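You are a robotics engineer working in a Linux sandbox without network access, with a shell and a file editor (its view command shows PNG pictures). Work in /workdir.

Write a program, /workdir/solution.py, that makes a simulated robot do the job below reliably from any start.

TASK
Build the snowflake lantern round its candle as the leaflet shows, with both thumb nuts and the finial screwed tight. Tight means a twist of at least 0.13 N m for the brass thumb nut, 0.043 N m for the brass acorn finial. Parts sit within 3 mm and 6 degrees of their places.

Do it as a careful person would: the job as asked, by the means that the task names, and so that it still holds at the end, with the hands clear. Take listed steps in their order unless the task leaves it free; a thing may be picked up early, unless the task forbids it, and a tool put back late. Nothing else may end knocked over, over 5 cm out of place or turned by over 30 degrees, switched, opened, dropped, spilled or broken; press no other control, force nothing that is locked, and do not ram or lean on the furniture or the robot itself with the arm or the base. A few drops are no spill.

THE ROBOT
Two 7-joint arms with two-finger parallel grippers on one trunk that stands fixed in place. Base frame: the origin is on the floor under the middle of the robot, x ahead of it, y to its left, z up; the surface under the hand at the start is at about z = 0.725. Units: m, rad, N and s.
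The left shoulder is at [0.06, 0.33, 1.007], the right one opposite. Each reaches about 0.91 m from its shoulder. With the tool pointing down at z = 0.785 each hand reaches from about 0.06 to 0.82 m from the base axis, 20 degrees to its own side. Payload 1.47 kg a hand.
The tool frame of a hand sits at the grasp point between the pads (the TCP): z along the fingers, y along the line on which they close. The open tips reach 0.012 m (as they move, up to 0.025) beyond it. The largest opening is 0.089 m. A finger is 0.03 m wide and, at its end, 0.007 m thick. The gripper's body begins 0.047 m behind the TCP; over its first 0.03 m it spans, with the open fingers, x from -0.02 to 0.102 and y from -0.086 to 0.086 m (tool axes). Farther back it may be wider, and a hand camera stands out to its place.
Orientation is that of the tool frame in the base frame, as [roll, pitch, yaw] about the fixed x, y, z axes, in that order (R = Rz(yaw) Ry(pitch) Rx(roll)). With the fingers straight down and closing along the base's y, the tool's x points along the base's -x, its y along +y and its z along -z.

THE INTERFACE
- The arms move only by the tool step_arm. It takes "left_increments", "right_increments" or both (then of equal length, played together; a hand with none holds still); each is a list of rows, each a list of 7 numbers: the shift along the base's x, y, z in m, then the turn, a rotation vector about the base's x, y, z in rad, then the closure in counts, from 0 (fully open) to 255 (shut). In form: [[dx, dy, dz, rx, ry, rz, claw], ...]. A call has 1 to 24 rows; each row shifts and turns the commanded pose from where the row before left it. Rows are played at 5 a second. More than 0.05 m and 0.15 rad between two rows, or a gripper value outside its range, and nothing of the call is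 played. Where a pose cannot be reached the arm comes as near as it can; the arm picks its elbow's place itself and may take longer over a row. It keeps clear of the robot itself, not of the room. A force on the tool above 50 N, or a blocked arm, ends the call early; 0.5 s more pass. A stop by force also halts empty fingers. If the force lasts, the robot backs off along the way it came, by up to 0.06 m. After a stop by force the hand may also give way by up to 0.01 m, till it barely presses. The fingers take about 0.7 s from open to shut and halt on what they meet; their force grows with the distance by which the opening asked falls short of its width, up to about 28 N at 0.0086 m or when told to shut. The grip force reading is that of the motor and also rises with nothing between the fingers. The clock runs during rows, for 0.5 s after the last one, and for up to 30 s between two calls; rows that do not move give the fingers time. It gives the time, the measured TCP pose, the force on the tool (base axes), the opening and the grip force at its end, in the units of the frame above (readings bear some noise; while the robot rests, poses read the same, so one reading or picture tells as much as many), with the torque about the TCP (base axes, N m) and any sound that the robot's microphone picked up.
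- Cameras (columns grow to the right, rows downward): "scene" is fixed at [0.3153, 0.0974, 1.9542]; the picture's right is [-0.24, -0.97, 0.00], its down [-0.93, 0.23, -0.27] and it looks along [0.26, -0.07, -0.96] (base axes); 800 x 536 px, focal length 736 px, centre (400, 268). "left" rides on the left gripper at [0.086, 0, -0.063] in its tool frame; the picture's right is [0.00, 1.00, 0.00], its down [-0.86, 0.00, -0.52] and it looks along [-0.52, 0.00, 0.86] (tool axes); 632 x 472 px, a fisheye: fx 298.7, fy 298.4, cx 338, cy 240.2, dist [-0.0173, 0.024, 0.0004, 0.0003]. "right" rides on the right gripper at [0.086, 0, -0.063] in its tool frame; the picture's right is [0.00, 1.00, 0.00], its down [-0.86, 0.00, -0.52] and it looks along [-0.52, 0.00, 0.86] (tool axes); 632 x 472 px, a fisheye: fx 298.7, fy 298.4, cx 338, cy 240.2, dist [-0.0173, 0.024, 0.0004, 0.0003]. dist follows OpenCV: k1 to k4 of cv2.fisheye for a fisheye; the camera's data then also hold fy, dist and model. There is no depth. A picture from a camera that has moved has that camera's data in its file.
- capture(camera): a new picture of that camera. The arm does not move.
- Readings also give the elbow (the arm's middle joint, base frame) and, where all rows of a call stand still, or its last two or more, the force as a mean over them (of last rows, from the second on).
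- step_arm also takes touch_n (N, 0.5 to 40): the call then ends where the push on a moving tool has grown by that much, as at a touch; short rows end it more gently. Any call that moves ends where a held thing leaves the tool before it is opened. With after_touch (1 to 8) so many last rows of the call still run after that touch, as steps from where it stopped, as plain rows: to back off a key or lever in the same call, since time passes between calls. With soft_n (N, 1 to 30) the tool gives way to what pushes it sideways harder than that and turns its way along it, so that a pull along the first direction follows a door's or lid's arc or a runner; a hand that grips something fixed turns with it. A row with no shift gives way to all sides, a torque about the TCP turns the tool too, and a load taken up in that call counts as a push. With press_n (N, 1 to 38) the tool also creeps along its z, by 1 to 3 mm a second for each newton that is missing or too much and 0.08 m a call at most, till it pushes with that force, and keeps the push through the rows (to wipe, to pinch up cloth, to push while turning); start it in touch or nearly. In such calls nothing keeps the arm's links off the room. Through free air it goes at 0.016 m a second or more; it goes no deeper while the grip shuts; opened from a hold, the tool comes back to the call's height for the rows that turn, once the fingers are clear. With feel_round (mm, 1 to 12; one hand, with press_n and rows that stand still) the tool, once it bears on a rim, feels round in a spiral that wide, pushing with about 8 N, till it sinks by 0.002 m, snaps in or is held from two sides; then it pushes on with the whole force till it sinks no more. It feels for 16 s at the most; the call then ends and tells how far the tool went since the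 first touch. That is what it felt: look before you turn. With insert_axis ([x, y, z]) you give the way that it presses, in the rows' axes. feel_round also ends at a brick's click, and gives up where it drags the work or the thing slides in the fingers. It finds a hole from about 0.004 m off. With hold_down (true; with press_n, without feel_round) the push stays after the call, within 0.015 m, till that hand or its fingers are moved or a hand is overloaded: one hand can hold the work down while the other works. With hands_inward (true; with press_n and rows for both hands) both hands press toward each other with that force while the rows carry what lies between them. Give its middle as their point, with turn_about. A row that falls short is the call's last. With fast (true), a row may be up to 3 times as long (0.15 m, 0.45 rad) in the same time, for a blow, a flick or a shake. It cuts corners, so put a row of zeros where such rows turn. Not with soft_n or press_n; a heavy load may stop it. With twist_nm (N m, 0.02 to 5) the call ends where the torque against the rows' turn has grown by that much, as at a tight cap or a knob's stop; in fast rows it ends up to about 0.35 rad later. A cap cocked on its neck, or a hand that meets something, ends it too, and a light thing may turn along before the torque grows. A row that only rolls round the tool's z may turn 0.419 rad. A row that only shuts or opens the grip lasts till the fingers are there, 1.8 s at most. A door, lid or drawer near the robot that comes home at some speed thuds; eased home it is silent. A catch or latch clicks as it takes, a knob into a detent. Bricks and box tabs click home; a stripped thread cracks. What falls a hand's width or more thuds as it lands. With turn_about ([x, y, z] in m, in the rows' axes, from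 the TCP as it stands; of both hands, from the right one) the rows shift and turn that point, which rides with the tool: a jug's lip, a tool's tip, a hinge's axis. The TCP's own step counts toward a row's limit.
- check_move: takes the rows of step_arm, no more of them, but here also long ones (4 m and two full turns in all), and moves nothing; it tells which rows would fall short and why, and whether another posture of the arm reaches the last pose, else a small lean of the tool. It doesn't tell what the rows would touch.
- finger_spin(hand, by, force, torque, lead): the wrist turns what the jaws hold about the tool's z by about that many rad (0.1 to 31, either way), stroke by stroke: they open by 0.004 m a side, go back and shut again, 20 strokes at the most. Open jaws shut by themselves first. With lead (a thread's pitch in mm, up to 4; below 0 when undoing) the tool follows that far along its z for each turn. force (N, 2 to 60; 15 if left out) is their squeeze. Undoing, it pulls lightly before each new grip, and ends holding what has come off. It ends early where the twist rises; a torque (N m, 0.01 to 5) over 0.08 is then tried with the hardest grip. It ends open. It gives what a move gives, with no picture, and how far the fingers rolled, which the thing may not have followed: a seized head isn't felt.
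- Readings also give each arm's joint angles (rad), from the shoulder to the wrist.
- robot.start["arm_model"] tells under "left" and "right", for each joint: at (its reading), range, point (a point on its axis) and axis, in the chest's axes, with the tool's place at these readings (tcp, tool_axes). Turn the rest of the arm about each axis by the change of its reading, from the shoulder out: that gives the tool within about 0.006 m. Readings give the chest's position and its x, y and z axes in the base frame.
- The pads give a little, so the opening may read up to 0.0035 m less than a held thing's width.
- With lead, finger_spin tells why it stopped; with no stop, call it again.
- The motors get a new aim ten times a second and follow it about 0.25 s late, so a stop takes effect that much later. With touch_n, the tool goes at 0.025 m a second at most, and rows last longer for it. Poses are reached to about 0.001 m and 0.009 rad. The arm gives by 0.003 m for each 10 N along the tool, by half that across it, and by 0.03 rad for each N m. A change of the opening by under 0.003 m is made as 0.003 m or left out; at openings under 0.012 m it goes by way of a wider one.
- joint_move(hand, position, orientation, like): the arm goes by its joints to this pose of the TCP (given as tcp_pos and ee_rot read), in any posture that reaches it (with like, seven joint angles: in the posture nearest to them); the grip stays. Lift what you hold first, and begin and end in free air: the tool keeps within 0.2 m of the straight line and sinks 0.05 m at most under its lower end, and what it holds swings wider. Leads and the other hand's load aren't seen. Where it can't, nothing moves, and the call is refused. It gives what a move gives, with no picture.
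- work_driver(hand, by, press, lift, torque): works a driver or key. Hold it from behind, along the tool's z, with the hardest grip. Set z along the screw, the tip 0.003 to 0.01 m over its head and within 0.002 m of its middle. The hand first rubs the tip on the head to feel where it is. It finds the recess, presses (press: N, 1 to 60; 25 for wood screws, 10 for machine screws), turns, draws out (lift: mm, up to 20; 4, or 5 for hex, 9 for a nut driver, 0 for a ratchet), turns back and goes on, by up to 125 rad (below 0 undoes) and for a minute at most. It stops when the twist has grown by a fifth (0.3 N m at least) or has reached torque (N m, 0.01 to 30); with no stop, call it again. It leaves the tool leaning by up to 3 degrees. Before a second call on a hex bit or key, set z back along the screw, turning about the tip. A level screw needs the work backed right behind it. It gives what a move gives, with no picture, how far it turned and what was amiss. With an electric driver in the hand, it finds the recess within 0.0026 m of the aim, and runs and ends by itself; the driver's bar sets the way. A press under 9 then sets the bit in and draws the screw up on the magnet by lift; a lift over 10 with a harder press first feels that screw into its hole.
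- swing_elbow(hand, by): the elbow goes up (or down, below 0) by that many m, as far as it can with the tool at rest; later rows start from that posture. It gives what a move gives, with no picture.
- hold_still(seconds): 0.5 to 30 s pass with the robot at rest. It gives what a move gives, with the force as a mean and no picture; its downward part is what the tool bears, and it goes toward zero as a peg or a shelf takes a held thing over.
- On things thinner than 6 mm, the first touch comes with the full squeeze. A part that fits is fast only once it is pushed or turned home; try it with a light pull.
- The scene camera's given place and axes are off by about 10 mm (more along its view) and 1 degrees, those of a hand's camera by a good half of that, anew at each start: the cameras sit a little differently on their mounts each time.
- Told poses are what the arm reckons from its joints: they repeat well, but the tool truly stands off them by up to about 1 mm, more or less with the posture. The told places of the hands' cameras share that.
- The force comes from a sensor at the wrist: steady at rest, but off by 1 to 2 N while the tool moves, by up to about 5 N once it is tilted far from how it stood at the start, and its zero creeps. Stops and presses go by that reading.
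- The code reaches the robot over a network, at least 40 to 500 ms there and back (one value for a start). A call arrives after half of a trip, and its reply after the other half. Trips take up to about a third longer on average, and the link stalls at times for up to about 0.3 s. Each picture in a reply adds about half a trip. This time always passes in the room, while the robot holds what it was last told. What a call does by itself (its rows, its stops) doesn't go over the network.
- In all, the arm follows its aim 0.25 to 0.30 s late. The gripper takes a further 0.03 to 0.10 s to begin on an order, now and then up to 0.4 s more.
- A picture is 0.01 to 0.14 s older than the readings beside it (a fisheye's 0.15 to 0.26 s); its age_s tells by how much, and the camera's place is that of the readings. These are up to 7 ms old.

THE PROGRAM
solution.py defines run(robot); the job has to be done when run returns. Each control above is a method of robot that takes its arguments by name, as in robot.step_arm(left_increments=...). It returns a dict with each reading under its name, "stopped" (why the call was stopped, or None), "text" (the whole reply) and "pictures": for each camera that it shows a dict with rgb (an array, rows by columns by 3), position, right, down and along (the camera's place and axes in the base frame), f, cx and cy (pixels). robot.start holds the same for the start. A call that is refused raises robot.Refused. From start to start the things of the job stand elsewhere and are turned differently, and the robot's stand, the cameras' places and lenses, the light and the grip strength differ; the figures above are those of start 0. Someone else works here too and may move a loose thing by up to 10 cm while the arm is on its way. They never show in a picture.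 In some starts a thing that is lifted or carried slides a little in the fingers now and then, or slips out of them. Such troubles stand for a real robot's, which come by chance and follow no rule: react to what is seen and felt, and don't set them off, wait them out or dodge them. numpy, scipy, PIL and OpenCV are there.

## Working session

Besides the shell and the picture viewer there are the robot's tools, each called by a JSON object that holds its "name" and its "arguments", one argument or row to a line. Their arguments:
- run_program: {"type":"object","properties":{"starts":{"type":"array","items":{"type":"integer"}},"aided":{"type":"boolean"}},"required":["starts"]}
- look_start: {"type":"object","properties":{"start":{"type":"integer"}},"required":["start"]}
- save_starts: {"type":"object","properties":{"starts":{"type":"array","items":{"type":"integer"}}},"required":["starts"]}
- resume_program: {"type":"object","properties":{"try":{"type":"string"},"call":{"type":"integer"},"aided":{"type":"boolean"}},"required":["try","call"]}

Start 0 reads:
time_s: 0.0
left_tcp_pos: [0.4496, 0.6685, 1.0404]
left_ee_rot: [-3.14, -0.002, 3.141]
left_ft_force: [0.0, 0.0, 0.0]
left_wrist_torque: [0.0, 0.0, 0.0]
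left_opening: 0.0889
left_grasp_force: 0.1
left_joint angles: [-0.489, 0.131, -0.244, 1.676, 0.031, 1.34, 2.402]
left_elbow: [0.133, 0.3829, 1.291]
right_tcp_pos: [0.4324, -0.1673, 1.072]
right_ee_rot: [3.141, 0.002, 3.135]
right_ft_force: [0.0, 0.0, 0.0]
right_wrist_torque: [0.0, 0.0, 0.0]
right_opening: 0.0889
right_grasp_force: 0.0
right_joint angles: [1.475, -0.422, -0.862, 1.986, -0.319, 1.445, -2.435]
right_elbow: [0.091, -0.4219, 1.288]
chest position: [0.0, 0.0, 1.007]
chest axes: [[1.0, -0.0002, 0.0], [0.0002, 1.0, 0.0], [0.0, 0.0, 1.0]]
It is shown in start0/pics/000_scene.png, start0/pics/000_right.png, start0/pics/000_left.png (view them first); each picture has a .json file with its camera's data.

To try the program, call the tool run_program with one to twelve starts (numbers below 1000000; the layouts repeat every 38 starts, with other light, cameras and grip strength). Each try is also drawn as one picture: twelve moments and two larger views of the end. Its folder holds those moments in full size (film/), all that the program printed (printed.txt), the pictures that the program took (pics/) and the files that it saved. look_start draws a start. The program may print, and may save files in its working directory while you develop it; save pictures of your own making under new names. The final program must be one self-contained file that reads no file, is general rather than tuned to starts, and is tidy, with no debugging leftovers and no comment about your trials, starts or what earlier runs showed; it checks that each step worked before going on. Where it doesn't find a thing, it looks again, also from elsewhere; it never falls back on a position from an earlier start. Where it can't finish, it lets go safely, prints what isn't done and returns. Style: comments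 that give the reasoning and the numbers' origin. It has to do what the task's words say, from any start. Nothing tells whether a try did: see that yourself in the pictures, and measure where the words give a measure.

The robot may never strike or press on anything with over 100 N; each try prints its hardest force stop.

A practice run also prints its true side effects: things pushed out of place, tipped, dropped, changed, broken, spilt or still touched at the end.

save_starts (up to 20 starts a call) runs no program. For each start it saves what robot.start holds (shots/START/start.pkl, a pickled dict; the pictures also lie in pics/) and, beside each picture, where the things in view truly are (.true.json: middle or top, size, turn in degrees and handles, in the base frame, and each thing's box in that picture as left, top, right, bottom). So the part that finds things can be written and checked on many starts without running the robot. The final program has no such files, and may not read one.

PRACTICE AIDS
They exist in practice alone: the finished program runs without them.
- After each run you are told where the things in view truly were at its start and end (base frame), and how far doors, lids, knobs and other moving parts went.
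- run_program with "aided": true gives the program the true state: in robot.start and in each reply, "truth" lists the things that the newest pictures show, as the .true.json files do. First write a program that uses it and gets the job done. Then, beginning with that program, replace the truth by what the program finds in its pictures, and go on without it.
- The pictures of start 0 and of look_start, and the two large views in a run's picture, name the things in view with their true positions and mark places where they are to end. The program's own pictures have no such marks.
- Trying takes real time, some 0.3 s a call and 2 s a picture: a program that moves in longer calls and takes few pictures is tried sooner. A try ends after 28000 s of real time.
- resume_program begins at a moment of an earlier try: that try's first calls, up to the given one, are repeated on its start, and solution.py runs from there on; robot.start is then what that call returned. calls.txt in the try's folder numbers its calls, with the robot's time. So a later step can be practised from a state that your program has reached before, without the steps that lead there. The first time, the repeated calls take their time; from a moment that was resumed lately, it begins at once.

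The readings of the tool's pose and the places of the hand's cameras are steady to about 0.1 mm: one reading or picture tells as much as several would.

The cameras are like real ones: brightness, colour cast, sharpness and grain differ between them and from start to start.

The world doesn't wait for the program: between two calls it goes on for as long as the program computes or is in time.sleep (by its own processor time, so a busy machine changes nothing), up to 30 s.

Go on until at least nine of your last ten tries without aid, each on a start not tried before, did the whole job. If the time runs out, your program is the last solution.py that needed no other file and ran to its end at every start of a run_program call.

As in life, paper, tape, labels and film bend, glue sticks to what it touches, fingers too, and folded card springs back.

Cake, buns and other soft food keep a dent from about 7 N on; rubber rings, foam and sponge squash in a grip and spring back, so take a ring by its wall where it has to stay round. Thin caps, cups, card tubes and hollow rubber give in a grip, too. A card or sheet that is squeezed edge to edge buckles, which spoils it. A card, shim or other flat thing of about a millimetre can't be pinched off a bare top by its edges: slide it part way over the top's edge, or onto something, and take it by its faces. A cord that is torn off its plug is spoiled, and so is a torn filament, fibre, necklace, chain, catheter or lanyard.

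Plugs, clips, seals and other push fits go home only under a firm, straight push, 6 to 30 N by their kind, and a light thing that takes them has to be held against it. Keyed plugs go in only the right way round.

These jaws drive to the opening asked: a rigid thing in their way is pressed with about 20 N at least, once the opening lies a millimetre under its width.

```bash
cd /workdir; ls -laR . | head -50; for f in start0/pics/*.json; do echo $f; cat $f; echo; done; nproc; free -g; python3 -V; pip list 2>/dev/null
```

```text
.:
total 16
drwxr-xr-x  4 agent agent 4096 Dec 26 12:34 .
drwxr-xr-x 22 root  root  4096 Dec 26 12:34 ..
drwxr-xr-x  2 agent agent 4096 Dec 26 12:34 pics
drwxr-xr-x  3 agent agent 4096 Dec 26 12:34 start0

./pics:
total 8
drwxr-xr-x 2 agent agent 4096 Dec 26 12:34 .
drwxr-xr-x 4 agent agent 4096 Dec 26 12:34 ..

./start0:
total 12
drwxr-xr-x 3 agent agent 4096 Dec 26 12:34 .
drwxr-xr-x 4 agent agent 4096 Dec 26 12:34 ..
drwxr-xr-x 2 agent agent 4096 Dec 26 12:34 pics

./start0/pics:
total 1420
drwxr-xr-x 2 agent agent   4096 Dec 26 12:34 .
drwxr-xr-x 3 agent agent   4096 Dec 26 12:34 ..
-rw-r--r-- 1 agent agent    272 Jan  1  1970 000_left.json
-rw-r--r-- 1 agent agent 409222 Jan  1  1970 000_left.png
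-rw-r--r-- 1 agent agent    272 Jan  1  1970 000_right.json
-rw-r--r-- 1 agent agent 417349 Jan  1  1970 000_right.png
-rw-r--r-- 1 agent agent    199 Jan  1  1970 000_scene.json
-rw-r--r-- 1 agent agent 604589 Jan  1  1970 000_scene.png
start0/pics/000_left.json
{"position": [0.3633, 0.6692, 1.1033], "right": [0.0016, 1.0, -0.0022], "down": [0.8566, -0.0003, 0.5161], "along": [0.5161, -0.0027, -0.8566], "f": 298.7, "cx": 338.0, "cy": 240.2, "fy": 298.4, "dist": [-0.0173, 0.024, 0.0004, 0.0003], "model": "fisheye", "age_s": 0.213}
start0/pics/000_right.json
{"position": [0.3454, -0.1667, 1.1361], "right": [0.008, 1.0, -0.0007], "down": [0.8544, -0.0066, 0.5196], "along": [0.5196, -0.0047, -0.8544], "f": 298.7, "cx": 338.0, "cy": 240.2, "fy": 298.4, "dist": [-0.0173, 0.024, 0.0004, 0.0003], "model": "fisheye", "age_s": 0.237}
start0/pics/000_scene.json
{"position": [0.3153, 0.0974, 1.9542], "right": [-0.2402, -0.9707, 0.0], "down": [-0.9343, 0.2312, -0.2712], "along": [0.2632, -0.0651, -0.9625], "f": 736.3, "cx": 400.0, "cy": 268.0, "age_s": 0.111}
2
               total        used        free      shared  buff/cache   available
Mem:               3           0           3           0           0           3
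Swap:              0           0           0
Python 3.13.15
```

View /workdir/start0/pics/000_scene.png

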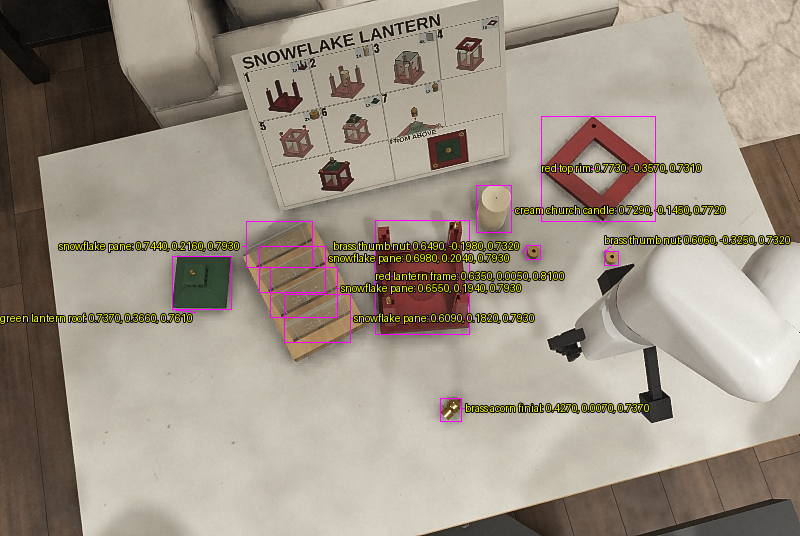

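View /workdir/start0/pics/000_right.png

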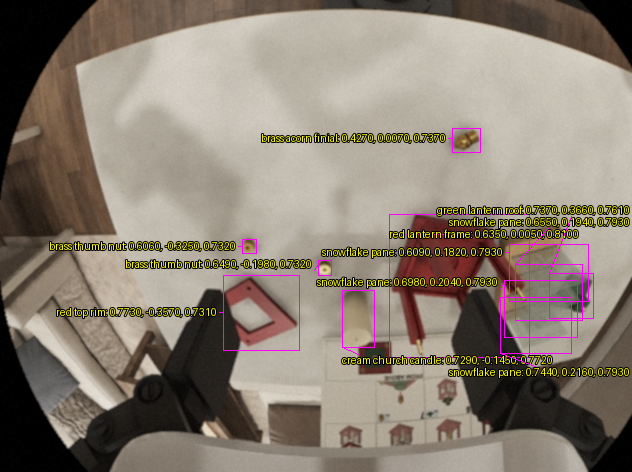

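View /workdir/start0/pics/000_left.png

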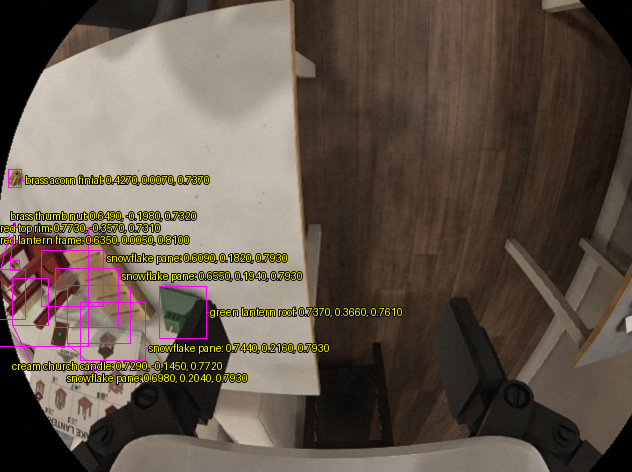

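{"name": "save_starts", "arguments": {
  "starts": [0,1,2,3,4,5,6,7,8,9,10,11,12,13,14,15,16,17,18,19]
}}

```text
shots/0: start.pkl, pics/000_scene.true.json, pics/000_right.true.json, pics/000_left.true.json
shots/1: start.pkl, pics/000_scene.true.json, pics/000_right.true.json, pics/000_left.true.json
shots/2: start.pkl, pics/000_scene.true.json, pics/000_right.true.json, pics/000_left.true.json
shots/3: start.pkl, pics/000_scene.true.json, pics/000_right.true.json, pics/000_left.true.json
shots/4: start.pkl, pics/000_scene.true.json, pics/000_right.true.json, pics/000_left.true.json
shots/5: start.pkl, pics/000_scene.true.json, pics/000_right.true.json, pics/000_left.true.json
shots/6: start.pkl, pics/000_scene.true.json, pics/000_right.true.json, pics/000_left.true.json
shots/7: start.pkl, pics/000_scene.true.json, pics/000_right.true.json, pics/000_left.true.json
shots/8: start.pkl, pics/000_scene.true.json, pics/000_right.true.json, pics/000_left.true.json
shots/9: start.pkl, pics/000_scene.true.json, pics/000_right.true.json, pics/000_left.true.json
shots/10: start.pkl, pics/000_scene.true.json, pics/000_right.true.json, pics/000_left.true.json
shots/11: start.pkl, pics/000_scene.true.json, pics/000_right.true.json, pics/000_left.true.json
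shots/12: start.pkl, pics/000_scene.true.json, pics/000_right.true.json, pics/000_left.true.json
shots/13: start.pkl, pics/000_scene.true.json, pics/000_right.true.json, pics/000_left.true.json
shots/14: start.pkl, pics/000_scene.true.json, pics/000_right.true.json, pics/000_left.true.json
shots/15: start.pkl, pics/000_scene.true.json, pics/000_right.true.json, pics/000_left.true.json
shots/16: start.pkl, pics/000_scene.true.json, pics/000_right.true.json, pics/000_left.true.json
shots/17: start.pkl, pics/000_scene.true.json, pics/000_right.true.json, pics/000_left.true.json
shots/18: start.pkl, pics/000_scene.true.json, pics/000_right.true.json, pics/000_left.true.json
shots/19: start.pkl, pics/000_scene.true.json, pics/000_right.true.json, pics/000_left.true.json
```

{"name": "look_start", "arguments": {
  "start": 1
}}

```text
time_s: 0.0
left_tcp_pos: [0.4163, 0.2031, 1.0482]
left_ee_rot: [-3.142, 0.001, -3.142]
left_ft_force: [0.0, 0.0, 0.0]
left_wrist_torque: [0.0, 0.0, 0.0]
left_opening: 0.0889
left_grasp_force: 0.0
left_joint angles: [0.665, -0.358, -0.272, 2.15, -0.098, 1.339, -2.709]
left_elbow: [0.0249, 0.3749, 1.299]
right_tcp_pos: [0.4426, -0.1341, 0.9881]
right_ee_rot: [3.141, -0.002, 3.14]
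right_ft_force: [0.0, 0.0, 0.0]
right_wrist_torque: [0.0, 0.0, 0.0]
right_opening: 0.0889
right_grasp_force: 0.2
right_joint angles: [0.824, -0.154, -0.333, 2.136, -0.052, 1.15, -2.623]
right_elbow: [0.0762, -0.3381, 1.304]
chest position: [-0.0, 0.0, 1.0069]
chest axes: [[1.0, -0.0002, 0.0], [0.0002, 1.0, 0.0], [0.0, 0.0, 1.0]]
pictures: runs/002_start1/pics/000_scene.png, runs/002_start1/pics/000_right.png, runs/002_start1/pics/000_left.png
```

{"name": "save_starts", "arguments": {
  "starts": [20,21,22,23,24,25,26,27,28,29,30,31,32,33,34,35,36,37]
}}

```text
shots/20: start.pkl, pics/000_scene.true.json, pics/000_right.true.json, pics/000_left.true.json
shots/21: start.pkl, pics/000_scene.true.json, pics/000_right.true.json, pics/000_left.true.json
shots/22: start.pkl, pics/000_scene.true.json, pics/000_right.true.json, pics/000_left.true.json
shots/23: start.pkl, pics/000_scene.true.json, pics/000_right.true.json, pics/000_left.true.json
shots/24: start.pkl, pics/000_scene.true.json, pics/000_right.true.json, pics/000_left.true.json
shots/25: start.pkl, pics/000_scene.true.json, pics/000_right.true.json, pics/000_left.true.json
shots/26: start.pkl, pics/000_scene.true.json, pics/000_right.true.json, pics/000_left.true.json
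shots/27: start.pkl, pics/000_scene.true.json, pics/000_right.true.json, pics/000_left.true.json
shots/28: start.pkl, pics/000_scene.true.json, pics/000_right.true.json, pics/000_left.true.json
shots/29: start.pkl, pics/000_scene.true.json, pics/000_right.true.json, pics/000_left.true.json
shots/30: start.pkl, pics/000_scene.true.json, pics/000_right.true.json, pics/000_left.true.json
shots/31: start.pkl, pics/000_scene.true.json, pics/000_right.true.json, pics/000_left.true.json
shots/32: start.pkl, pics/000_scene.true.json, pics/000_right.true.json, pics/000_left.true.json
shots/33: start.pkl, pics/000_scene.true.json, pics/000_right.true.json, pics/000_left.true.json
shots/34: start.pkl, pics/000_scene.true.json, pics/000_right.true.json, pics/000_left.true.json
shots/35: start.pkl, pics/000_scene.true.json, pics/000_right.true.json, pics/000_left.true.json
shots/36: start.pkl, pics/000_scene.true.json, pics/000_right.true.json, pics/000_left.true.json
shots/37: start.pkl, pics/000_scene.true.json, pics/000_right.true.json, pics/000_left.true.json
```

```bash
cd /workdir; ls -R shots/0; python3 -c "
import json,pickle,pprint
print(json.dumps(json.load(open('shots/0/pics/000_scene.true.json')),indent=0)[:6000].replace('\n',' '))
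d=pickle.load(open('shots/0/start.pkl','rb'))
for k,v in d.items():
    if k=='pictures':
        for c,p in v.items(): print(c,{a:(b if a!='rgb' else b.shape) for a,b in p.items()})
    else: print(k,v)
"; python3 -c "
import numpy,scipy,cv2,PIL; print(numpy.__version__,scipy.__version__,cv2.__version__,PIL.__version__)"; python3 -c "import matplotlib"; which gcc g++
```

```text
shots/0:
pics
start.pkl

shots/0/pics:
000_left.json
000_left.png
000_left.true.json
000_right.json
000_right.png
000_right.true.json
000_scene.json
000_scene.png
000_scene.true.json
{ "time_s": 0.0, "things": [ { "name": "red lantern frame", "centre": [ 0.635, 0.005, 0.81 ], "size": [ 0.148, 0.148, 0.17 ], "yaw": -100.0, "tilt": 0, "foot_top_z": [ 0.725, 0.895 ], "box": [ 375, 220, 469, 334 ] }, { "name": "cream church candle", "centre": [ 0.729, -0.145, 0.772 ], "size": [ 0.05, 0.05, 0.095 ], "yaw": -40.0, "tilt": 0, "foot_top_z": [ 0.725, 0.82 ], "box": [ 476, 185, 511, 232 ] }, { "name": "snowflake pane", "centre": [ 0.609, 0.182, 0.793 ], "size": [ 0.103, 0.003, 0.124 ], "yaw": -76.0, "tilt": 2, "foot_top_z": [ 0.731, 0.855 ], "box": [ 284, 294, 350, 342 ] }, { "name": "snowflake pane", "centre": [ 0.655, 0.194, 0.793 ], "size": [ 0.103, 0.003, 0.124 ], "yaw": -76.0, "tilt": 2, "foot_top_z": [ 0.731, 0.855 ], "box": [ 270, 267, 337, 317 ] }, { "name": "snowflake pane", "centre": [ 0.698, 0.204, 0.793 ], "size": [ 0.103, 0.003, 0.124 ], "yaw": -76.0, "tilt": 2, "foot_top_z": [ 0.731, 0.855 ], "box": [ 259, 246, 325, 292 ] }, { "name": "snowflake pane", "centre": [ 0.744, 0.216, 0.793 ], "size": [ 0.103, 0.003, 0.124 ], "yaw": -76.0, "tilt": 2, "foot_top_z": [ 0.731, 0.855 ], "box": [ 246, 221, 312, 267 ] }, { "name": "red top rim", "centre": [ 0.773, -0.357, 0.731 ], "size": [ 0.142, 0.142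, 0.012 ], "yaw": -57.0, "tilt": 0, "foot_top_z": [ 0.725, 0.737 ], "box": [ 541, 116, 655, 221 ] }, { "name": "green lantern roof", "centre": [ 0.737, 0.366, 0.761 ], "size": [ 0.092, 0.092, 0.072 ], "yaw": -105.0, "tilt": 0, "foot_top_z": [ 0.725, 0.797 ], "box": [ 172, 256, 231, 309 ] }, { "name": "brass thumb nut", "centre": [ 0.649, -0.198, 0.732 ], "size": [ 0.021, 0.021, 0.014 ], "yaw": 110.0, "tilt": 0, "foot_top_z": [ 0.725, 0.739 ], "box": [ 526, 245, 540, 259 ] }, { "name": "brass thumb nut", "centre": [ 0.606, -0.325, 0.732 ], "size": [ 0.021, 0.021, 0.014 ], "yaw": -79.0, "tilt": 0, "foot_top_z": [ 0.725, 0.739 ], "box": [ 604, 251, 618, 265 ] }, { "name": "brass acorn finial", "centre": [ 0.427, 0.007, 0.737 ], "size": [ 0.023, 0.023, 0.038 ], "yaw": 121.0, "tilt": 85, "foot_top_z": [ 0.724, 0.75 ], "box": [ 440, 398, 461, 421 ] } ] }
stopped None
text time_s: 0.0
left_tcp_pos: [0.4496, 0.6685, 1.0404]
left_ee_rot: [-3.14, -0.002, 3.141]
left_ft_force: [0.0, 0.0, 0.0]
left_wrist_torque: [0.0, 0.0, 0.0]
left_opening: 0.0889
left_grasp_force: 0.1
left_joint angles: [-0.489, 0.131, -0.244, 1.676, 0.031, 1.34, 2.402]
left_elbow: [0.133, 0.3829, 1.291]
right_tcp_pos: [0.4324, -0.1673, 1.072]
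right_ee_rot: [3.141, 0.002, 3.135]
right_ft_force: [0.0, 0.0, 0.0]
right_wrist_torque: [0.0, 0.0, 0.0]
right_opening: 0.0889
right_grasp_force: 0.0
right_joint angles: [1.475, -0.422, -0.862, 1.986, -0.319, 1.445, -2.435]
right_elbow: [0.091, -0.4219, 1.288]
chest position: [0.0, 0.0, 1.007]
chest axes: [[1.0, -0.0002, 0.0], [0.0002, 1.0, 0.0], [0.0, 0.0, 1.0]]
time_s 0.0
left_tcp_pos [0.4496, 0.6685, 1.0404]
left_ee_rot [-3.14, -0.002, 3.141]
left_ft_force [0.0, 0.0, 0.0]
left_wrist_torque [0.0, 0.0, 0.0]
left_opening 0.0889
left_grasp_force 0.1
left_joint angles [-0.489, 0.131, -0.244, 1.676, 0.031, 1.34, 2.402]
left_elbow [0.133, 0.3829, 1.291]
right_tcp_pos [0.4324, -0.1673, 1.072]
right_ee_rot [3.141, 0.002, 3.135]
right_ft_force [0.0, 0.0, 0.0]
right_wrist_torque [0.0, 0.0, 0.0]
right_opening 0.0889
right_grasp_force 0.0
right_joint angles [1.475, -0.422, -0.862, 1.986, -0.319, 1.445, -2.435]
right_elbow [0.091, -0.4219, 1.288]
chest position [0.0, 0.0, 1.007]
chest axes [[1.0, -0.0002, 0.0], [0.0002, 1.0, 0.0], [0.0, 0.0, 1.0]]
scene {'position': array([0.3153, 0.0974, 1.9542]), 'right': array([-0.2402, -0.9707,  0.    ]), 'down': array([-0.9343,  0.2312, -0.2712]), 'along': array([ 0.2632, -0.0651, -0.9625]), 'f': 736.3, 'cx': 400.0, 'cy': 268.0, 'age_s': 0.111, 'rgb': (536, 800, 3)}
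right {'position': array([ 0.3454, -0.1667,  1.1361]), 'right': array([ 8.e-03,  1.e+00, -7.e-04]), 'down': array([ 0.8544, -0.0066,  0.5196]), 'along': array([ 0.5196, -0.0047, -0.8544]), 'f': 298.7, 'cx': 338.0, 'cy': 240.2, 'fy': 298.4, 'dist': array([-0.0173,  0.024 ,  0.0004,  0.0003]), 'model': 'fisheye', 'age_s': 0.237, 'rgb': (472, 632, 3)}
left {'position': array([0.3633, 0.6692, 1.1033]), 'right': array([ 0.0016,  1.    , -0.0022]), 'down': array([ 8.566e-01, -3.000e-04,  5.161e-01]), 'along': array([ 0.5161, -0.0027, -0.8566]), 'f': 298.7, 'cx': 338.0, 'cy': 240.2, 'fy': 298.4, 'dist': array([-0.0173,  0.024 ,  0.0004,  0.0003]), 'model': 'fisheye', 'age_s': 0.213, 'rgb': (472, 632, 3)}
arm_model {'left': {'at': [-0.48904, 0.13107, -0.24452, 1.67534, 0.03194, 1.34129, 2.40227], 'range': [[-3.05433, 3.05433], [-2.02458, 2.05949], [-3.05433, 3.05433], [-0.05236, 3.15905], [-3.05433, 3.05433], [-1.65806, 3.10669], [-3.05433, 3.05433]], 'point': [[0.06, 0.33, 0.0], [0.06, 0.33, 0.0], [0.0938, 0.348, 0.2905], [0.1324, 0.3829, 0.2838], [0.3937, 0.6176, 0.2806], [0.3937, 0.6176, 0.2806], [0.4496, 0.6687, 0.1834]], 'axis': [[0.0, 0.0, -1.0], [-0.4698, 0.8828, 0.0], [-0.1154, -0.0614, -0.9914], [-0.6677, 0.7438, 0.0317], [-0.7194, -0.6556, 0.2296], [-0.6734, 0.7392, 0.0006], [0.002, 0.001, 1.0]], 'slides': [False, False, False, False, False, False, False], 'tcp': [0.4493, 0.6685, 0.0336], 'tool_axes': [[-1.0, 0.0005, 0.002], [0.0005, 1.0, -0.001], [-0.002, -0.001, -1.0]]}, 'right': {'at': [1.47533, -0.42202, -0.86219, 1.98584, -0.31957, 1.44461, -2.43473], 'range': [[-3.05433, 3.05433], [-2.02458, 2.05949], [-3.05433, 3.05433], [-0.05236, 3.15905], [-3.05433, 3.05433], [-1.65806, 3.10669], [-3.05433, 3.05433]], 'point': [[0.06, -0.33, 0.0], [0.06, -0.33, 0.0], [0.0486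, -0.4495, 0.2673], [0.0912, -0.4222, 0.2813], [0.3739, -0.2161, 0.3119], [0.3739, -0.2161, 0.3119], [0.4322, -0.1671, 0.215]], 'axis': [[0.0, 0.0, 1.0], [-0.9954, 0.0954, 0.0], [-0.0391, -0.4077, 0.9123], [-0.5817, 0.7516, 0.311], [0.7592, 0.6389, -0.124], [-0.644, 0.765, -0.0009], [0.002, 0.0005, -1.0]], 'slides': [False, False, False, False, False, False, False], 'tcp': [0.4325, -0.167, 0.0652], 'tool_axes': [[-1.0, 0.0071, -0.002], [0.0071, 1.0, 0.0005], [0.002, 0.0005, -1.0]]}}
2.3.5 1.16.1 4.12.0 12.3.0Traceback (most recent call last):
  File "<string>", line 1, in <module>
    import matplotlib
ModuleNotFoundError: No module named 'matplotlib'
which: no gcc in (/usr/local/sbin:/usr/local/bin:/usr/sbin:/usr/bin:/sbin:/bin)
which: no g++ in (/usr/local/sbin:/usr/local/bin:/usr/sbin:/usr/bin:/sbin:/bin)
```

View /workdir/runs/002_start1/pics/000_scene.png

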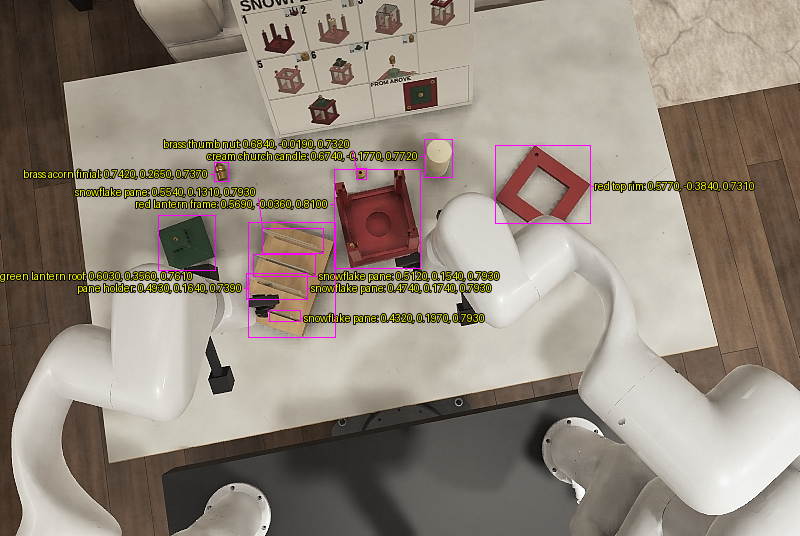

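```bash
cd /workdir; mkdir -p dev view; cat > dev/mont.py <<'E'
import cv2,numpy as np,sys
for k in range(0,38,6):
    ims=[]
    for s in range(k,k+6):
        im=cv2.imread(f'shots/{min(s,37)}/pics/000_scene.png')
        cv2.putText(im,str(s),(10,30),0,1,(0,255,255),2)
        ims.append(im)
    M=np.vstack([np.hstack(ims[i:i+2]) for i in (0,2,4)])
    cv2.imwrite(f'view/m{k}.jpg',M,[1,88])
E
python3 dev/mont.py
cat > dev/tr.py <<'E'
import json,pickle,numpy as np
for s in range(38):
    d=pickle.load(open(f'shots/{s}/start.pkl','rb'))
    T={}
    for c in ('scene','left','right'):
        for t in json.load(open(f'shots/{s}/pics/000_{c}.true.json'))['things']:
            T[(t['name'],tuple(t['centre']))]=t
    out=[]
    for (n,c),t in sorted(T.items()):
        out.append(f"{n.split()[-1]}({c[0]:.2f},{c[1]:.2f},{t['yaw']:.0f}{',t%d'%t['tilt'] if t['tilt']>3 else ''})")
    z=[t['foot_top_z'][0] for t in T.values() if 'frame' in t['name']]
    print(s,z,' '.join(out))
E
python3 dev/tr.py
```

```text
0 [0.725] finial(0.43,0.01,121,t85) nut(0.61,-0.33,-79) nut(0.65,-0.20,110) candle(0.73,-0.14,-40) roof(0.74,0.37,-105) frame(0.64,0.01,-100) rim(0.77,-0.36,-57) pane(0.61,0.18,-76) pane(0.66,0.19,-76) pane(0.70,0.20,-76) pane(0.74,0.22,-76)
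1 [0.725] finial(0.74,0.27,-176,t85) nut(0.53,-0.21,164) nut(0.68,-0.02,-160) candle(0.67,-0.18,-38) roof(0.60,0.36,100) holder(0.49,0.16,-119) frame(0.57,-0.04,-88) rim(0.58,-0.38,-47) pane(0.43,0.20,-119) pane(0.47,0.17,-119) pane(0.51,0.15,-119) pane(0.55,0.13,-119)
2 [0.725] finial(0.50,-0.04,156,t85) nut(0.56,-0.42,-123) nut(0.72,-0.28,44) candle(0.66,-0.34,-5) roof(0.69,0.22,-85) frame(0.56,-0.18,-64) rim(0.76,-0.53,-13) pane(0.60,0.04,-90) pane(0.65,0.04,-90) pane(0.69,0.04,-90) pane(0.74,0.04,-90)
3 [0.725] finial(0.71,0.15,-180,t85) nut(0.38,-0.10,-92) nut(0.48,-0.01,119) candle(0.58,-0.01,-1) roof(0.42,0.49,77) holder(0.66,0.33,-90) frame(0.52,0.13,-102) rim(0.75,-0.23,45) pane(0.59,0.33,-90) pane(0.64,0.33,-90) pane(0.69,0.33,-90) pane(0.73,0.33,-90)
4 [0.725] finial(0.49,0.16,-58,t85) nut(0.48,-0.09,-62) nut(0.74,-0.18,-65) candle(0.69,-0.02,-178) roof(0.61,0.49,86) frame(0.62,0.11,-100) rim(0.59,-0.25,12) pane(0.62,0.33,-105) pane(0.66,0.32,-105) pane(0.71,0.31,-105) pane(0.75,0.30,-105)
5 [0.725] finial(0.70,0.31,-62,t85) nut(0.56,-0.07,-125) nut(0.65,-0.01,149) candle(0.59,-0.14,9) roof(0.81,0.34,90) holder(0.65,0.11,-83) frame(0.40,-0.13,15) rim(0.64,-0.37,11) pane(0.58,0.10,-83) pane(0.63,0.10,-83) pane(0.67,0.11,-83) pane(0.72,0.12,-83)
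6 [0.725] finial(0.58,0.35,-172,t85) nut(0.46,-0.19,160) nut(0.70,-0.13,112) candle(0.67,-0.05,57) roof(0.80,0.42,-105) holder(0.64,0.23,-97) frame(0.52,-0.01,56) rim(0.74,-0.34,154) pane(0.57,0.24,-97) pane(0.61,0.23,-97) pane(0.66,0.23,-97) pane(0.70,0.22,-97)
7 [0.725] finial(0.74,0.40,154,t85) nut(0.48,0.09,22) nut(0.62,-0.08,-74) candle(0.53,-0.10,-3) roof(0.56,0.40,93) holder(0.58,0.22,-89) frame(0.62,0.04,79) rim(0.62,-0.30,16) leaflet(0.84,0.02,-85) pane(0.51,0.22,-89) pane(0.56,0.22,-89) pane(0.60,0.22,-89) pane(0.65,0.22,-89)
8 [0.725] finial(0.82,0.34,-99,t85) nut(0.44,-0.12,-157) nut(0.69,-0.21,-33) candle(0.46,-0.25,168) roof(0.55,0.44,-55) frame(0.61,0.05,-167) rim(0.66,-0.36,-46) pane(0.59,0.28,-95) pane(0.64,0.27,-95) pane(0.68,0.27,-95) pane(0.73,0.26,-95)
9 [0.725] finial(0.62,0.30,138,t85) nut(0.69,-0.15,-49) nut(0.77,0.13,178) candle(0.76,-0.01,36) roof(0.71,0.46,164) holder(0.63,0.17,-97) frame(0.60,-0.02,-108) rim(0.73,-0.30,103) pane(0.56,0.18,-97) pane(0.60,0.17,-97) pane(0.65,0.17,-97) pane(0.70,0.16,-97)
10 [0.725] finial(0.75,0.18,-27,t85) nut(0.44,0.08,39) nut(0.57,-0.26,-142) candle(0.66,-0.19,-179) roof(0.78,0.29,-29) frame(0.53,-0.11,-93) rim(0.60,-0.40,47) pane(0.52,0.13,-90) pane(0.57,0.13,-90) pane(0.61,0.13,-90) pane(0.66,0.13,-90)
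11 [0.725] finial(0.56,0.37,-135,t85) nut(0.62,-0.16,-79) nut(0.73,-0.06,-55) candle(0.67,0.09,-34) roof(0.70,0.45,38) holder(0.61,0.23,-87) frame(0.47,-0.02,-111) rim(0.73,-0.29,108) pane(0.54,0.23,-87) pane(0.59,0.23,-87) pane(0.63,0.24,-87) pane(0.68,0.24,-87)
12 [0.725] finial(0.40,0.14,-12,t85) nut(0.63,-0.33,98) nut(0.84,-0.35,-126) candle(0.61,0.02,4) roof(0.60,0.28,173) holder(0.64,0.13,-90) frame(0.57,-0.14,70) rim(0.51,-0.41,-163) pane(0.57,0.13,-90) pane(0.62,0.13,-90) pane(0.66,0.13,-90) pane(0.71,0.13,-90)
13 [0.725] finial(0.71,0.39,42,t85) nut(0.70,-0.08,-151) nut(0.74,-0.03,-5) candle(0.70,-0.15,-176) roof(0.84,0.35,90) holder(0.64,0.24,-105) frame(0.60,0.05,-83) rim(0.69,-0.33,33) pane(0.57,0.26,-105) pane(0.62,0.25,-105) pane(0.66,0.23,-105) pane(0.71,0.22,-105)
14 [0.725] finial(0.57,0.34,130,t85) nut(0.64,0.11,3) nut(0.66,-0.18,55) candle(0.74,0.04,-29) roof(0.43,0.37,146) holder(0.64,0.23,-91) frame(0.50,0.01,-169) rim(0.56,-0.31,-155) pane(0.57,0.23,-91) pane(0.62,0.23,-91) pane(0.66,0.23,-91) pane(0.71,0.22,-91)
15 [0.725] finial(0.58,0.25,84,t85) nut(0.52,-0.29,-38) nut(0.70,-0.25,-104) candle(0.42,-0.29,-32) roof(0.83,0.16,-128) holder(0.60,0.04,-95) frame(0.56,-0.14,-102) rim(0.55,-0.45,-92) pane(0.53,0.05,-95) pane(0.58,0.05,-95) pane(0.62,0.04,-95) pane(0.67,0.04,-95)
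16 [0.725] finial(0.77,0.02,-139,t85) nut(0.40,-0.03,-107) nut(0.65,-0.19,21) candle(0.76,-0.19,49) roof(0.64,0.35,172) frame(0.62,-0.01,-98) rim(0.60,-0.32,-19) pane(0.56,0.20,-99) pane(0.61,0.19,-99) pane(0.66,0.19,-99) pane(0.70,0.18,-99)
17 [0.725] finial(0.61,0.04,12,t85) nut(0.55,-0.24,-54) nut(0.72,0.11,-116) candle(0.64,-0.09,-106) roof(0.54,0.48,-117) holder(0.56,0.24,-112) frame(0.46,-0.01,-13) rim(0.76,-0.27,90) pane(0.50,0.27,-112) pane(0.54,0.25,-112) pane(0.58,0.23,-112) pane(0.63,0.21,-112)
18 [0.725] finial(0.60,0.42,71,t85) nut(0.35,0.02,82) nut(0.71,-0.14,132) candle(0.51,-0.04,91) roof(0.81,0.39,-54) holder(0.55,0.25,-64) frame(0.64,0.00,82) rim(0.57,-0.23,-135) pane(0.49,0.22,-64) pane(0.53,0.24,-64) pane(0.57,0.26,-64) pane(0.61,0.28,-64)
19 [0.725] finial(0.51,0.39,136,t85) nut(0.38,-0.34,-73) nut(0.43,-0.21,-60) candle(0.72,-0.07,-29) roof(0.73,0.39,-93) holder(0.64,0.15,-94) frame(0.57,-0.05,-61) rim(0.64,-0.25,-1) pane(0.57,0.16,-94) pane(0.62,0.15,-94) pane(0.66,0.15,-94) pane(0.71,0.15,-94)
20 [0.725] finial(0.51,0.33,10,t85) nut(0.42,-0.28,-176) nut(0.62,-0.03,-24) candle(0.59,-0.15,151) roof(0.74,0.29,-6) holder(0.53,0.17,-120) frame(0.45,-0.11,-93) rim(0.72,-0.36,-111) leaflet(0.82,-0.02,-82) pane(0.47,0.20,-120) pane(0.51,0.18,-120) pane(0.55,0.16,-120) pane(0.59,0.13,-120)
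21 [0.725] finial(0.89,0.13,125,t85) nut(0.38,-0.28,-161) nut(0.69,-0.54,-176) candle(0.72,-0.29,-87) roof(0.67,0.30,-62) holder(0.53,0.05,-111) frame(0.56,-0.17,-156) rim(0.67,-0.41,84) pane(0.46,0.08,-111) pane(0.51,0.06,-111) pane(0.55,0.05,-111) pane(0.59,0.03,-111)
22 [0.725] finial(0.52,0.31,28,t85) nut(0.40,-0.10,-82) nut(0.67,-0.11,131) candle(0.53,-0.23,-9) roof(0.70,0.34,42) holder(0.59,0.11,-91) frame(0.56,-0.05,-86) rim(0.74,-0.32,-114) pane(0.52,0.11,-91) pane(0.57,0.11,-91) pane(0.61,0.11,-91) pane(0.66,0.11,-91)
23 [0.725] finial(0.71,0.32,103,t85) nut(0.71,-0.08,-167) nut(0.71,0.20,-160) candle(0.56,-0.10,-97) roof(0.77,0.46,57) holder(0.50,0.26,-71) frame(0.61,0.06,-93) rim(0.72,-0.33,39) pane(0.43,0.24,-71) pane(0.48,0.26,-71) pane(0.52,0.27,-71) pane(0.57,0.29,-71)
24 [0.725] finial(0.52,-0.01,177,t85) nut(0.45,-0.29,-168) nut(0.62,-0.19,57) candle(0.72,-0.22,5) roof(0.67,0.42,-64) holder(0.63,0.13,-85) frame(0.65,-0.05,-88) rim(0.71,-0.39,79) pane(0.56,0.12,-85) pane(0.61,0.13,-85) pane(0.66,0.13,-85) pane(0.70,0.14,-85)
25 [0.725] finial(0.46,0.28,175,t85) nut(0.57,-0.16,-102) nut(0.65,0.07,-47) candle(0.56,-0.25,-122) roof(0.68,0.42,-15) holder(0.64,0.18,-90) frame(0.53,-0.03,-80) rim(0.72,-0.39,171) pane(0.57,0.18,-90) pane(0.62,0.18,-90) pane(0.66,0.18,-90) pane(0.71,0.18,-90)
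26 [0.725] finial(0.46,0.24,-156,t85) nut(0.62,-0.11,174) nut(0.70,-0.03,1) candle(0.59,-0.05,150) roof(0.61,0.40,-42) frame(0.43,0.01,-76) rim(0.82,-0.28,3) pane(0.56,0.24,-98) pane(0.61,0.23,-98) pane(0.65,0.23,-98) pane(0.70,0.22,-98)
27 [0.725] finial(0.42,0.15,-165,t85) nut(0.38,-0.14,155) nut(0.71,-0.05,71) candle(0.65,-0.20,117) roof(0.69,0.34,-1) frame(0.46,0.00,-155) rim(0.71,-0.40,75) pane(0.57,0.18,-90) pane(0.62,0.18,-90) pane(0.67,0.18,-90) pane(0.71,0.18,-90)
28 [0.725] finial(0.73,0.17,-150,t85) nut(0.58,-0.16,-57) nut(0.75,-0.10,83) candle(0.50,-0.15,166) roof(0.81,0.41,-75) holder(0.53,0.26,-111) frame(0.60,0.03,-111) rim(0.71,-0.35,-68) pane(0.46,0.28,-111) pane(0.51,0.26,-111) pane(0.55,0.25,-111) pane(0.59,0.23,-111)
29 [0.725] finial(0.68,0.28,30,t85) nut(0.49,-0.32,-8) nut(0.59,-0.25,-177) candle(0.52,-0.05,160) roof(0.84,0.24,145) frame(0.70,-0.12,92) rim(0.69,-0.45,26) pane(0.56,0.07,-82) pane(0.61,0.07,-82) pane(0.65,0.08,-82) pane(0.70,0.09,-82)
30 [0.725] finial(0.48,0.00,-154,t85) nut(0.69,-0.25,-15) nut(0.70,-0.08,-177) candle(0.56,-0.35,34) roof(0.70,0.26,-49) frame(0.51,-0.18,75) rim(0.72,-0.49,2) pane(0.57,0.04,-100) pane(0.61,0.04,-100) pane(0.66,0.03,-100) pane(0.70,0.02,-100)
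31 [0.725] finial(0.69,0.30,52,t85) nut(0.59,-0.24,-100) nut(0.65,-0.15,21) candle(0.45,-0.35,123) roof(0.49,0.32,74) frame(0.52,-0.09,-160) rim(0.73,-0.37,-123) pane(0.58,0.12,-99) pane(0.63,0.11,-99) pane(0.68,0.11,-99) pane(0.72,0.10,-99)
32 [0.725] finial(0.55,0.35,-3,t85) nut(0.39,-0.24,100) nut(0.74,-0.13,111) candle(0.66,-0.17,139) roof(0.62,0.47,89) holder(0.54,0.23,-95) frame(0.56,0.01,-86) rim(0.76,-0.33,-93) pane(0.47,0.24,-95) pane(0.52,0.23,-95) pane(0.56,0.23,-95) pane(0.61,0.23,-95)
33 [0.725] finial(0.73,0.27,23,t85) nut(0.65,-0.12,-146) nut(0.67,-0.04,114) candle(0.69,-0.25,-16) roof(0.73,0.41,-43) holder(0.56,0.13,-75) frame(0.52,-0.08,96) rim(0.66,-0.42,12) pane(0.49,0.12,-75) pane(0.54,0.13,-75) pane(0.58,0.14,-75) pane(0.62,0.15,-75)
34 [0.725] finial(0.77,0.21,151,t85) nut(0.54,-0.07,103) nut(0.74,-0.19,169) candle(0.79,-0.25,175) roof(0.67,0.29,-171) frame(0.71,-0.07,5) rim(0.57,-0.27,-1) pane(0.56,0.12,-89) pane(0.60,0.12,-89) pane(0.65,0.12,-89) pane(0.70,0.12,-89)
35 [0.725] finial(0.62,0.32,38,t85) nut(0.49,-0.27,-115) nut(0.68,-0.14,5) candle(0.71,-0.21,-30) roof(0.77,0.38,-88) frame(0.51,-0.08,-142) rim(0.70,-0.40,164) pane(0.62,0.17,-108) pane(0.66,0.15,-108) pane(0.71,0.14,-108) pane(0.75,0.12,-108)
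36 [0.725] finial(0.70,-0.09,91,t85) nut(0.67,-0.28,34) nut(0.67,-0.18,-72) candle(0.76,-0.28,174) roof(0.53,0.21,94) frame(0.52,-0.24,94) rim(0.72,-0.52,-111) pane(0.56,0.04,-80) pane(0.61,0.05,-80) pane(0.66,0.06,-80) pane(0.70,0.07,-80)
37 [0.725] finial(0.37,0.32,142,t85) nut(0.69,0.07,66) nut(0.73,0.09,-157) candle(0.57,-0.15,-145) roof(0.59,0.40,109) holder(0.66,0.24,-89) frame(0.54,0.04,-86) rim(0.76,-0.34,-39) pane(0.59,0.24,-89) pane(0.64,0.24,-89) pane(0.68,0.24,-89) pane(0.73,0.24,-89)
```

View /workdir/view/m0.jpg

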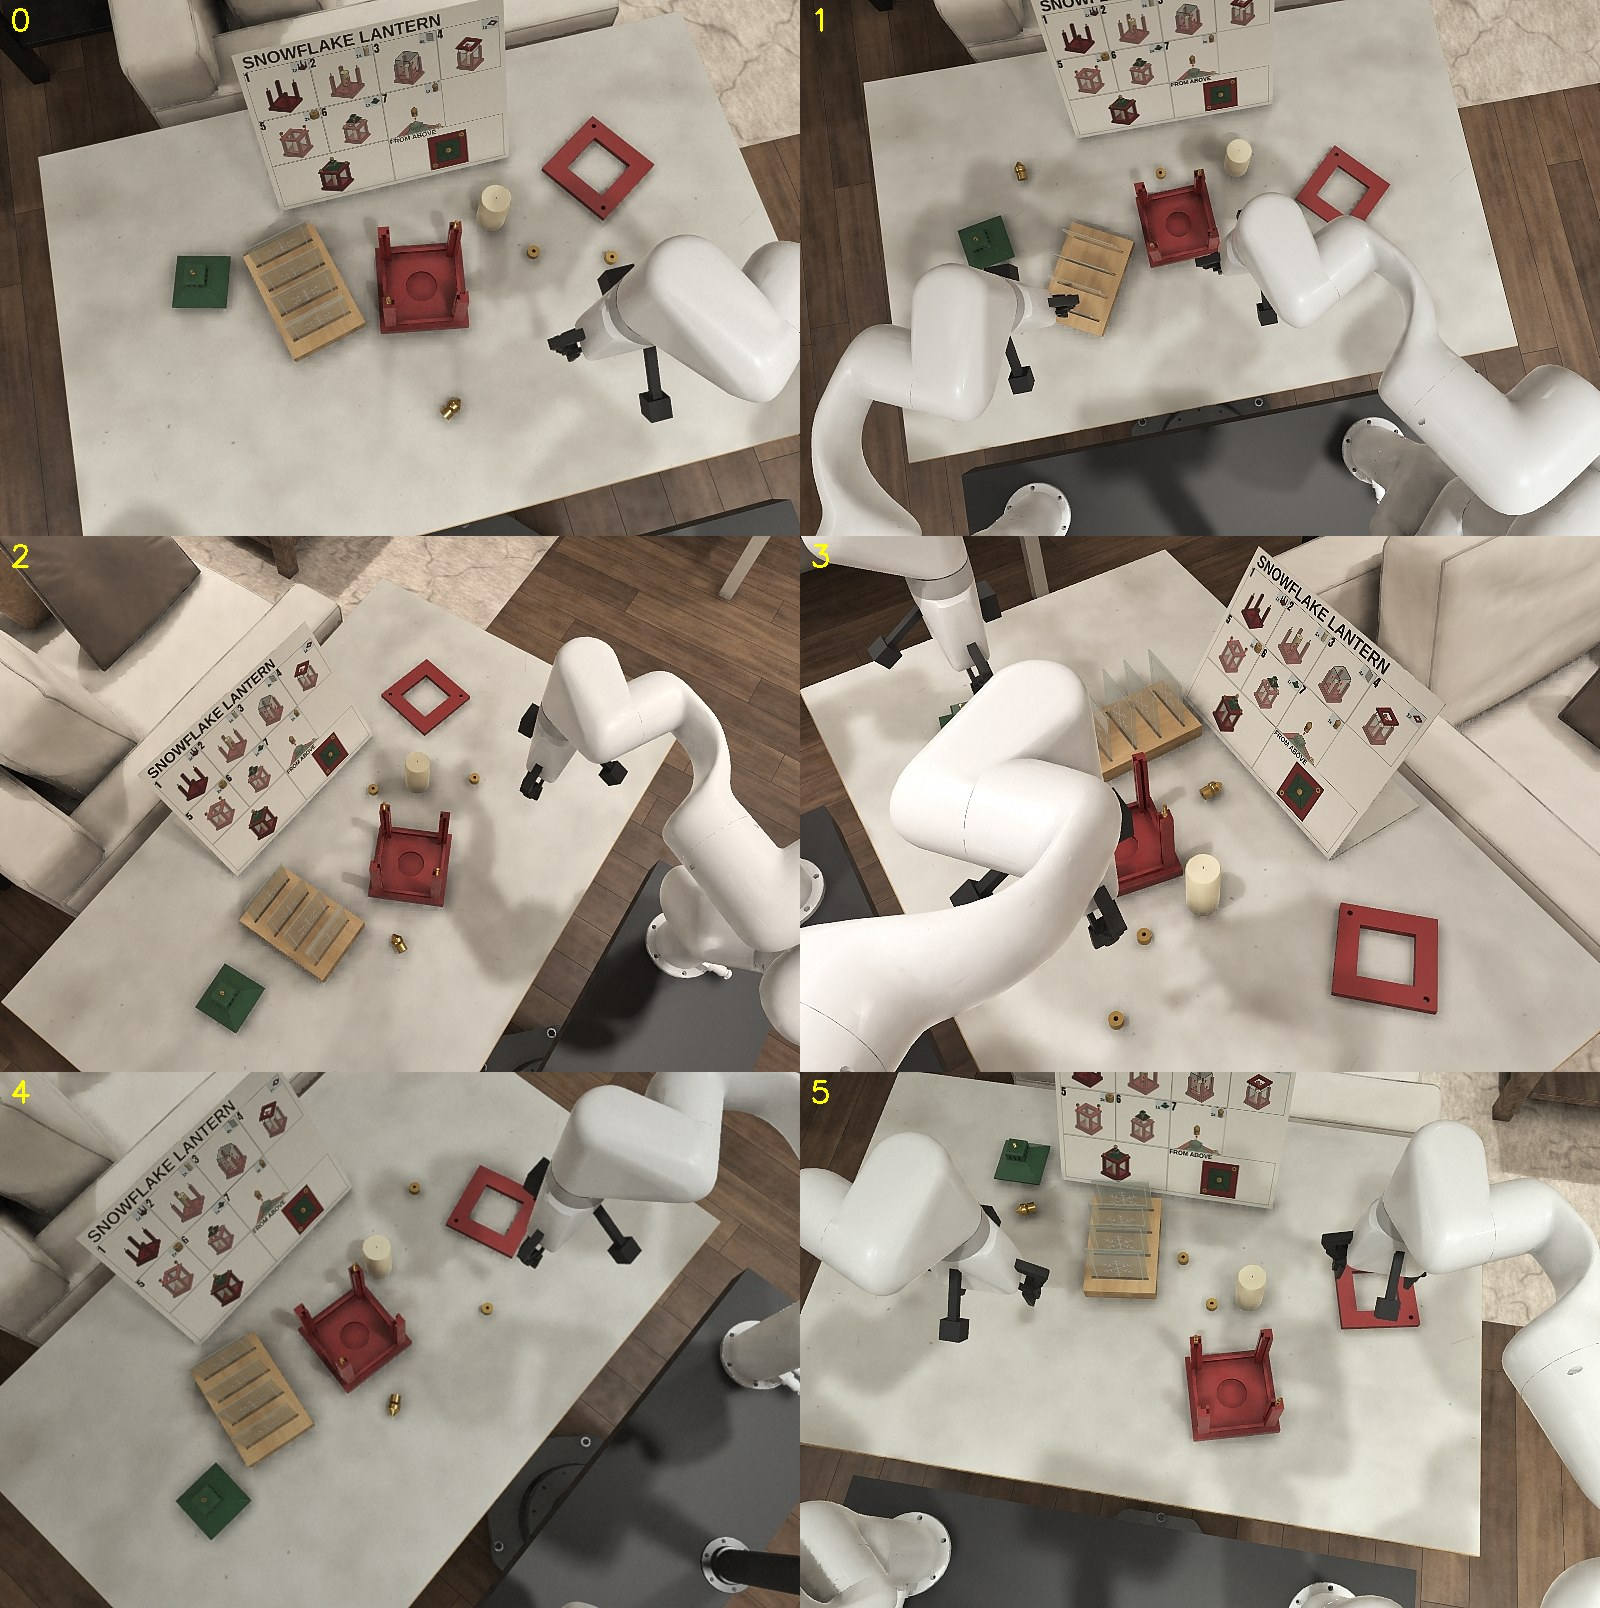

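```bash
cd /workdir; cat > dev/base.py <<'E'
import numpy as np, cv2, pickle, os, time
from scipy.spatial.transform import Rotation as Rot
def down(yaw=0., pitch=0.):
    """tool down, turned by yaw about z; pitch>0 leans the fingers forward (away from the camera)"""
    return (Rot.from_euler('z', yaw) * Rot.from_euler('y', -pitch)).as_matrix() @ np.diag([-1., 1, -1])
class Arm:
    def __init__(s, robot, h, r):
        s.robot, s.h = robot, h; s.claw = 0; s.sync(r)
    def sync(s, r):
        s.p = np.array(r[s.h+'_tcp_pos']); s.R = Rot.from_euler('xyz', r[s.h+'_ee_rot']).as_matrix(); s.r = r
    def rows(s, p, R, step=0.05, rs=0.15):
        d = np.array(p) - s.p; w = Rot.from_matrix(R @ s.R.T).as_rotvec()
        n = int(max(1, np.ceil(np.linalg.norm(d)/(step*.98)), np.ceil(np.linalg.norm(w)/(rs*.98))))
        return [[*(d/n), *(w/n), s.claw]]*n
    def go(s, p, R=None, step=0.05, **kw):
        R = s.R if R is None else R
        rows = s.rows(p, R, step)
        for i in range(0, len(rows), 24):
            r = s.robot.step_arm(**{s.h+'_increments': [[float(x) for x in q] for q in rows[i:i+24]]}, **kw)
            if r['stopped']: print('STOP', r['stopped']); break
        s.sync(r)
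        e = np.linalg.norm(s.p-p)
        if e > .002: print('off', s.h, np.round(s.p-p, 4), r['text'][:300])
        return r
    def grip(s, c):
        s.claw = c
        r = s.robot.step_arm(**{s.h+'_increments': [[0,0,0,0,0,0,c]]}); s.sync(r); return r
    def look(s, name=None):
        r = s.robot.capture(camera=s.h)
        return r
E
cat dev/base.py > solution.py; cat >> solution.py <<'E'
def run(robot):
    print(os.getcwd(), os.listdir('.'), os.path.exists('/workdir/dev'))
    print(robot.start.get('truth'))
    A = Arm(robot,'right',robot.start); L = Arm(robot,'left',robot.start)
    r = A.go([0.6,-0.05,1.05], down(0,0.3)); print(r['text'], r['pictures'].keys())
    r = A.look(); print(r['text'])
    A.go([0.76,-0.08,0.98], down(0,0.45)); A.look()
    A.go([0.76,0.08,0.98], down(0,0.45)); A.look()
    A.go([0.80,0.08,0.93], down(0,0.45)); A.look()
    A.go([0.80,-0.08,0.93], down(0,0.45)); A.look()
    A.go([0.635,0.005,0.97], down(0,0)); A.look()
    A.go([0.635,0.005,0.93], down(0,-0.4)); A.look()
    A.go([0.635,0.005,0.93], down(0,0)); A.look()
    A.go([0.61,0.18,0.93], down(0,0)); A.look()
    A.go([0.61,0.18,0.90], down(0,0)); A.look()
    A.go([0.43,0.007,0.90], down(0,0)); A.go([0.43,0.007,0.77], down(0,0)); A.look()
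    A.go([0.43,0.007,0.95], down(0,0));
    A.go([0.606,-0.325,0.95], down(0,0)); A.go([0.606,-0.325,0.76], down(0,0)); A.look()
    A.go([0.77,-0.357,0.82], down(0,0)); A.look()
    L.go([0.737,0.366,0.9], down(0,0)); L.go([0.737,0.366,0.82], down(0,0)); L.look()
    L.go([0.69,0.366,0.79], down(0,0.3)); r=L.look()
    print(r['text'])
E
```

```text
(no output)
```

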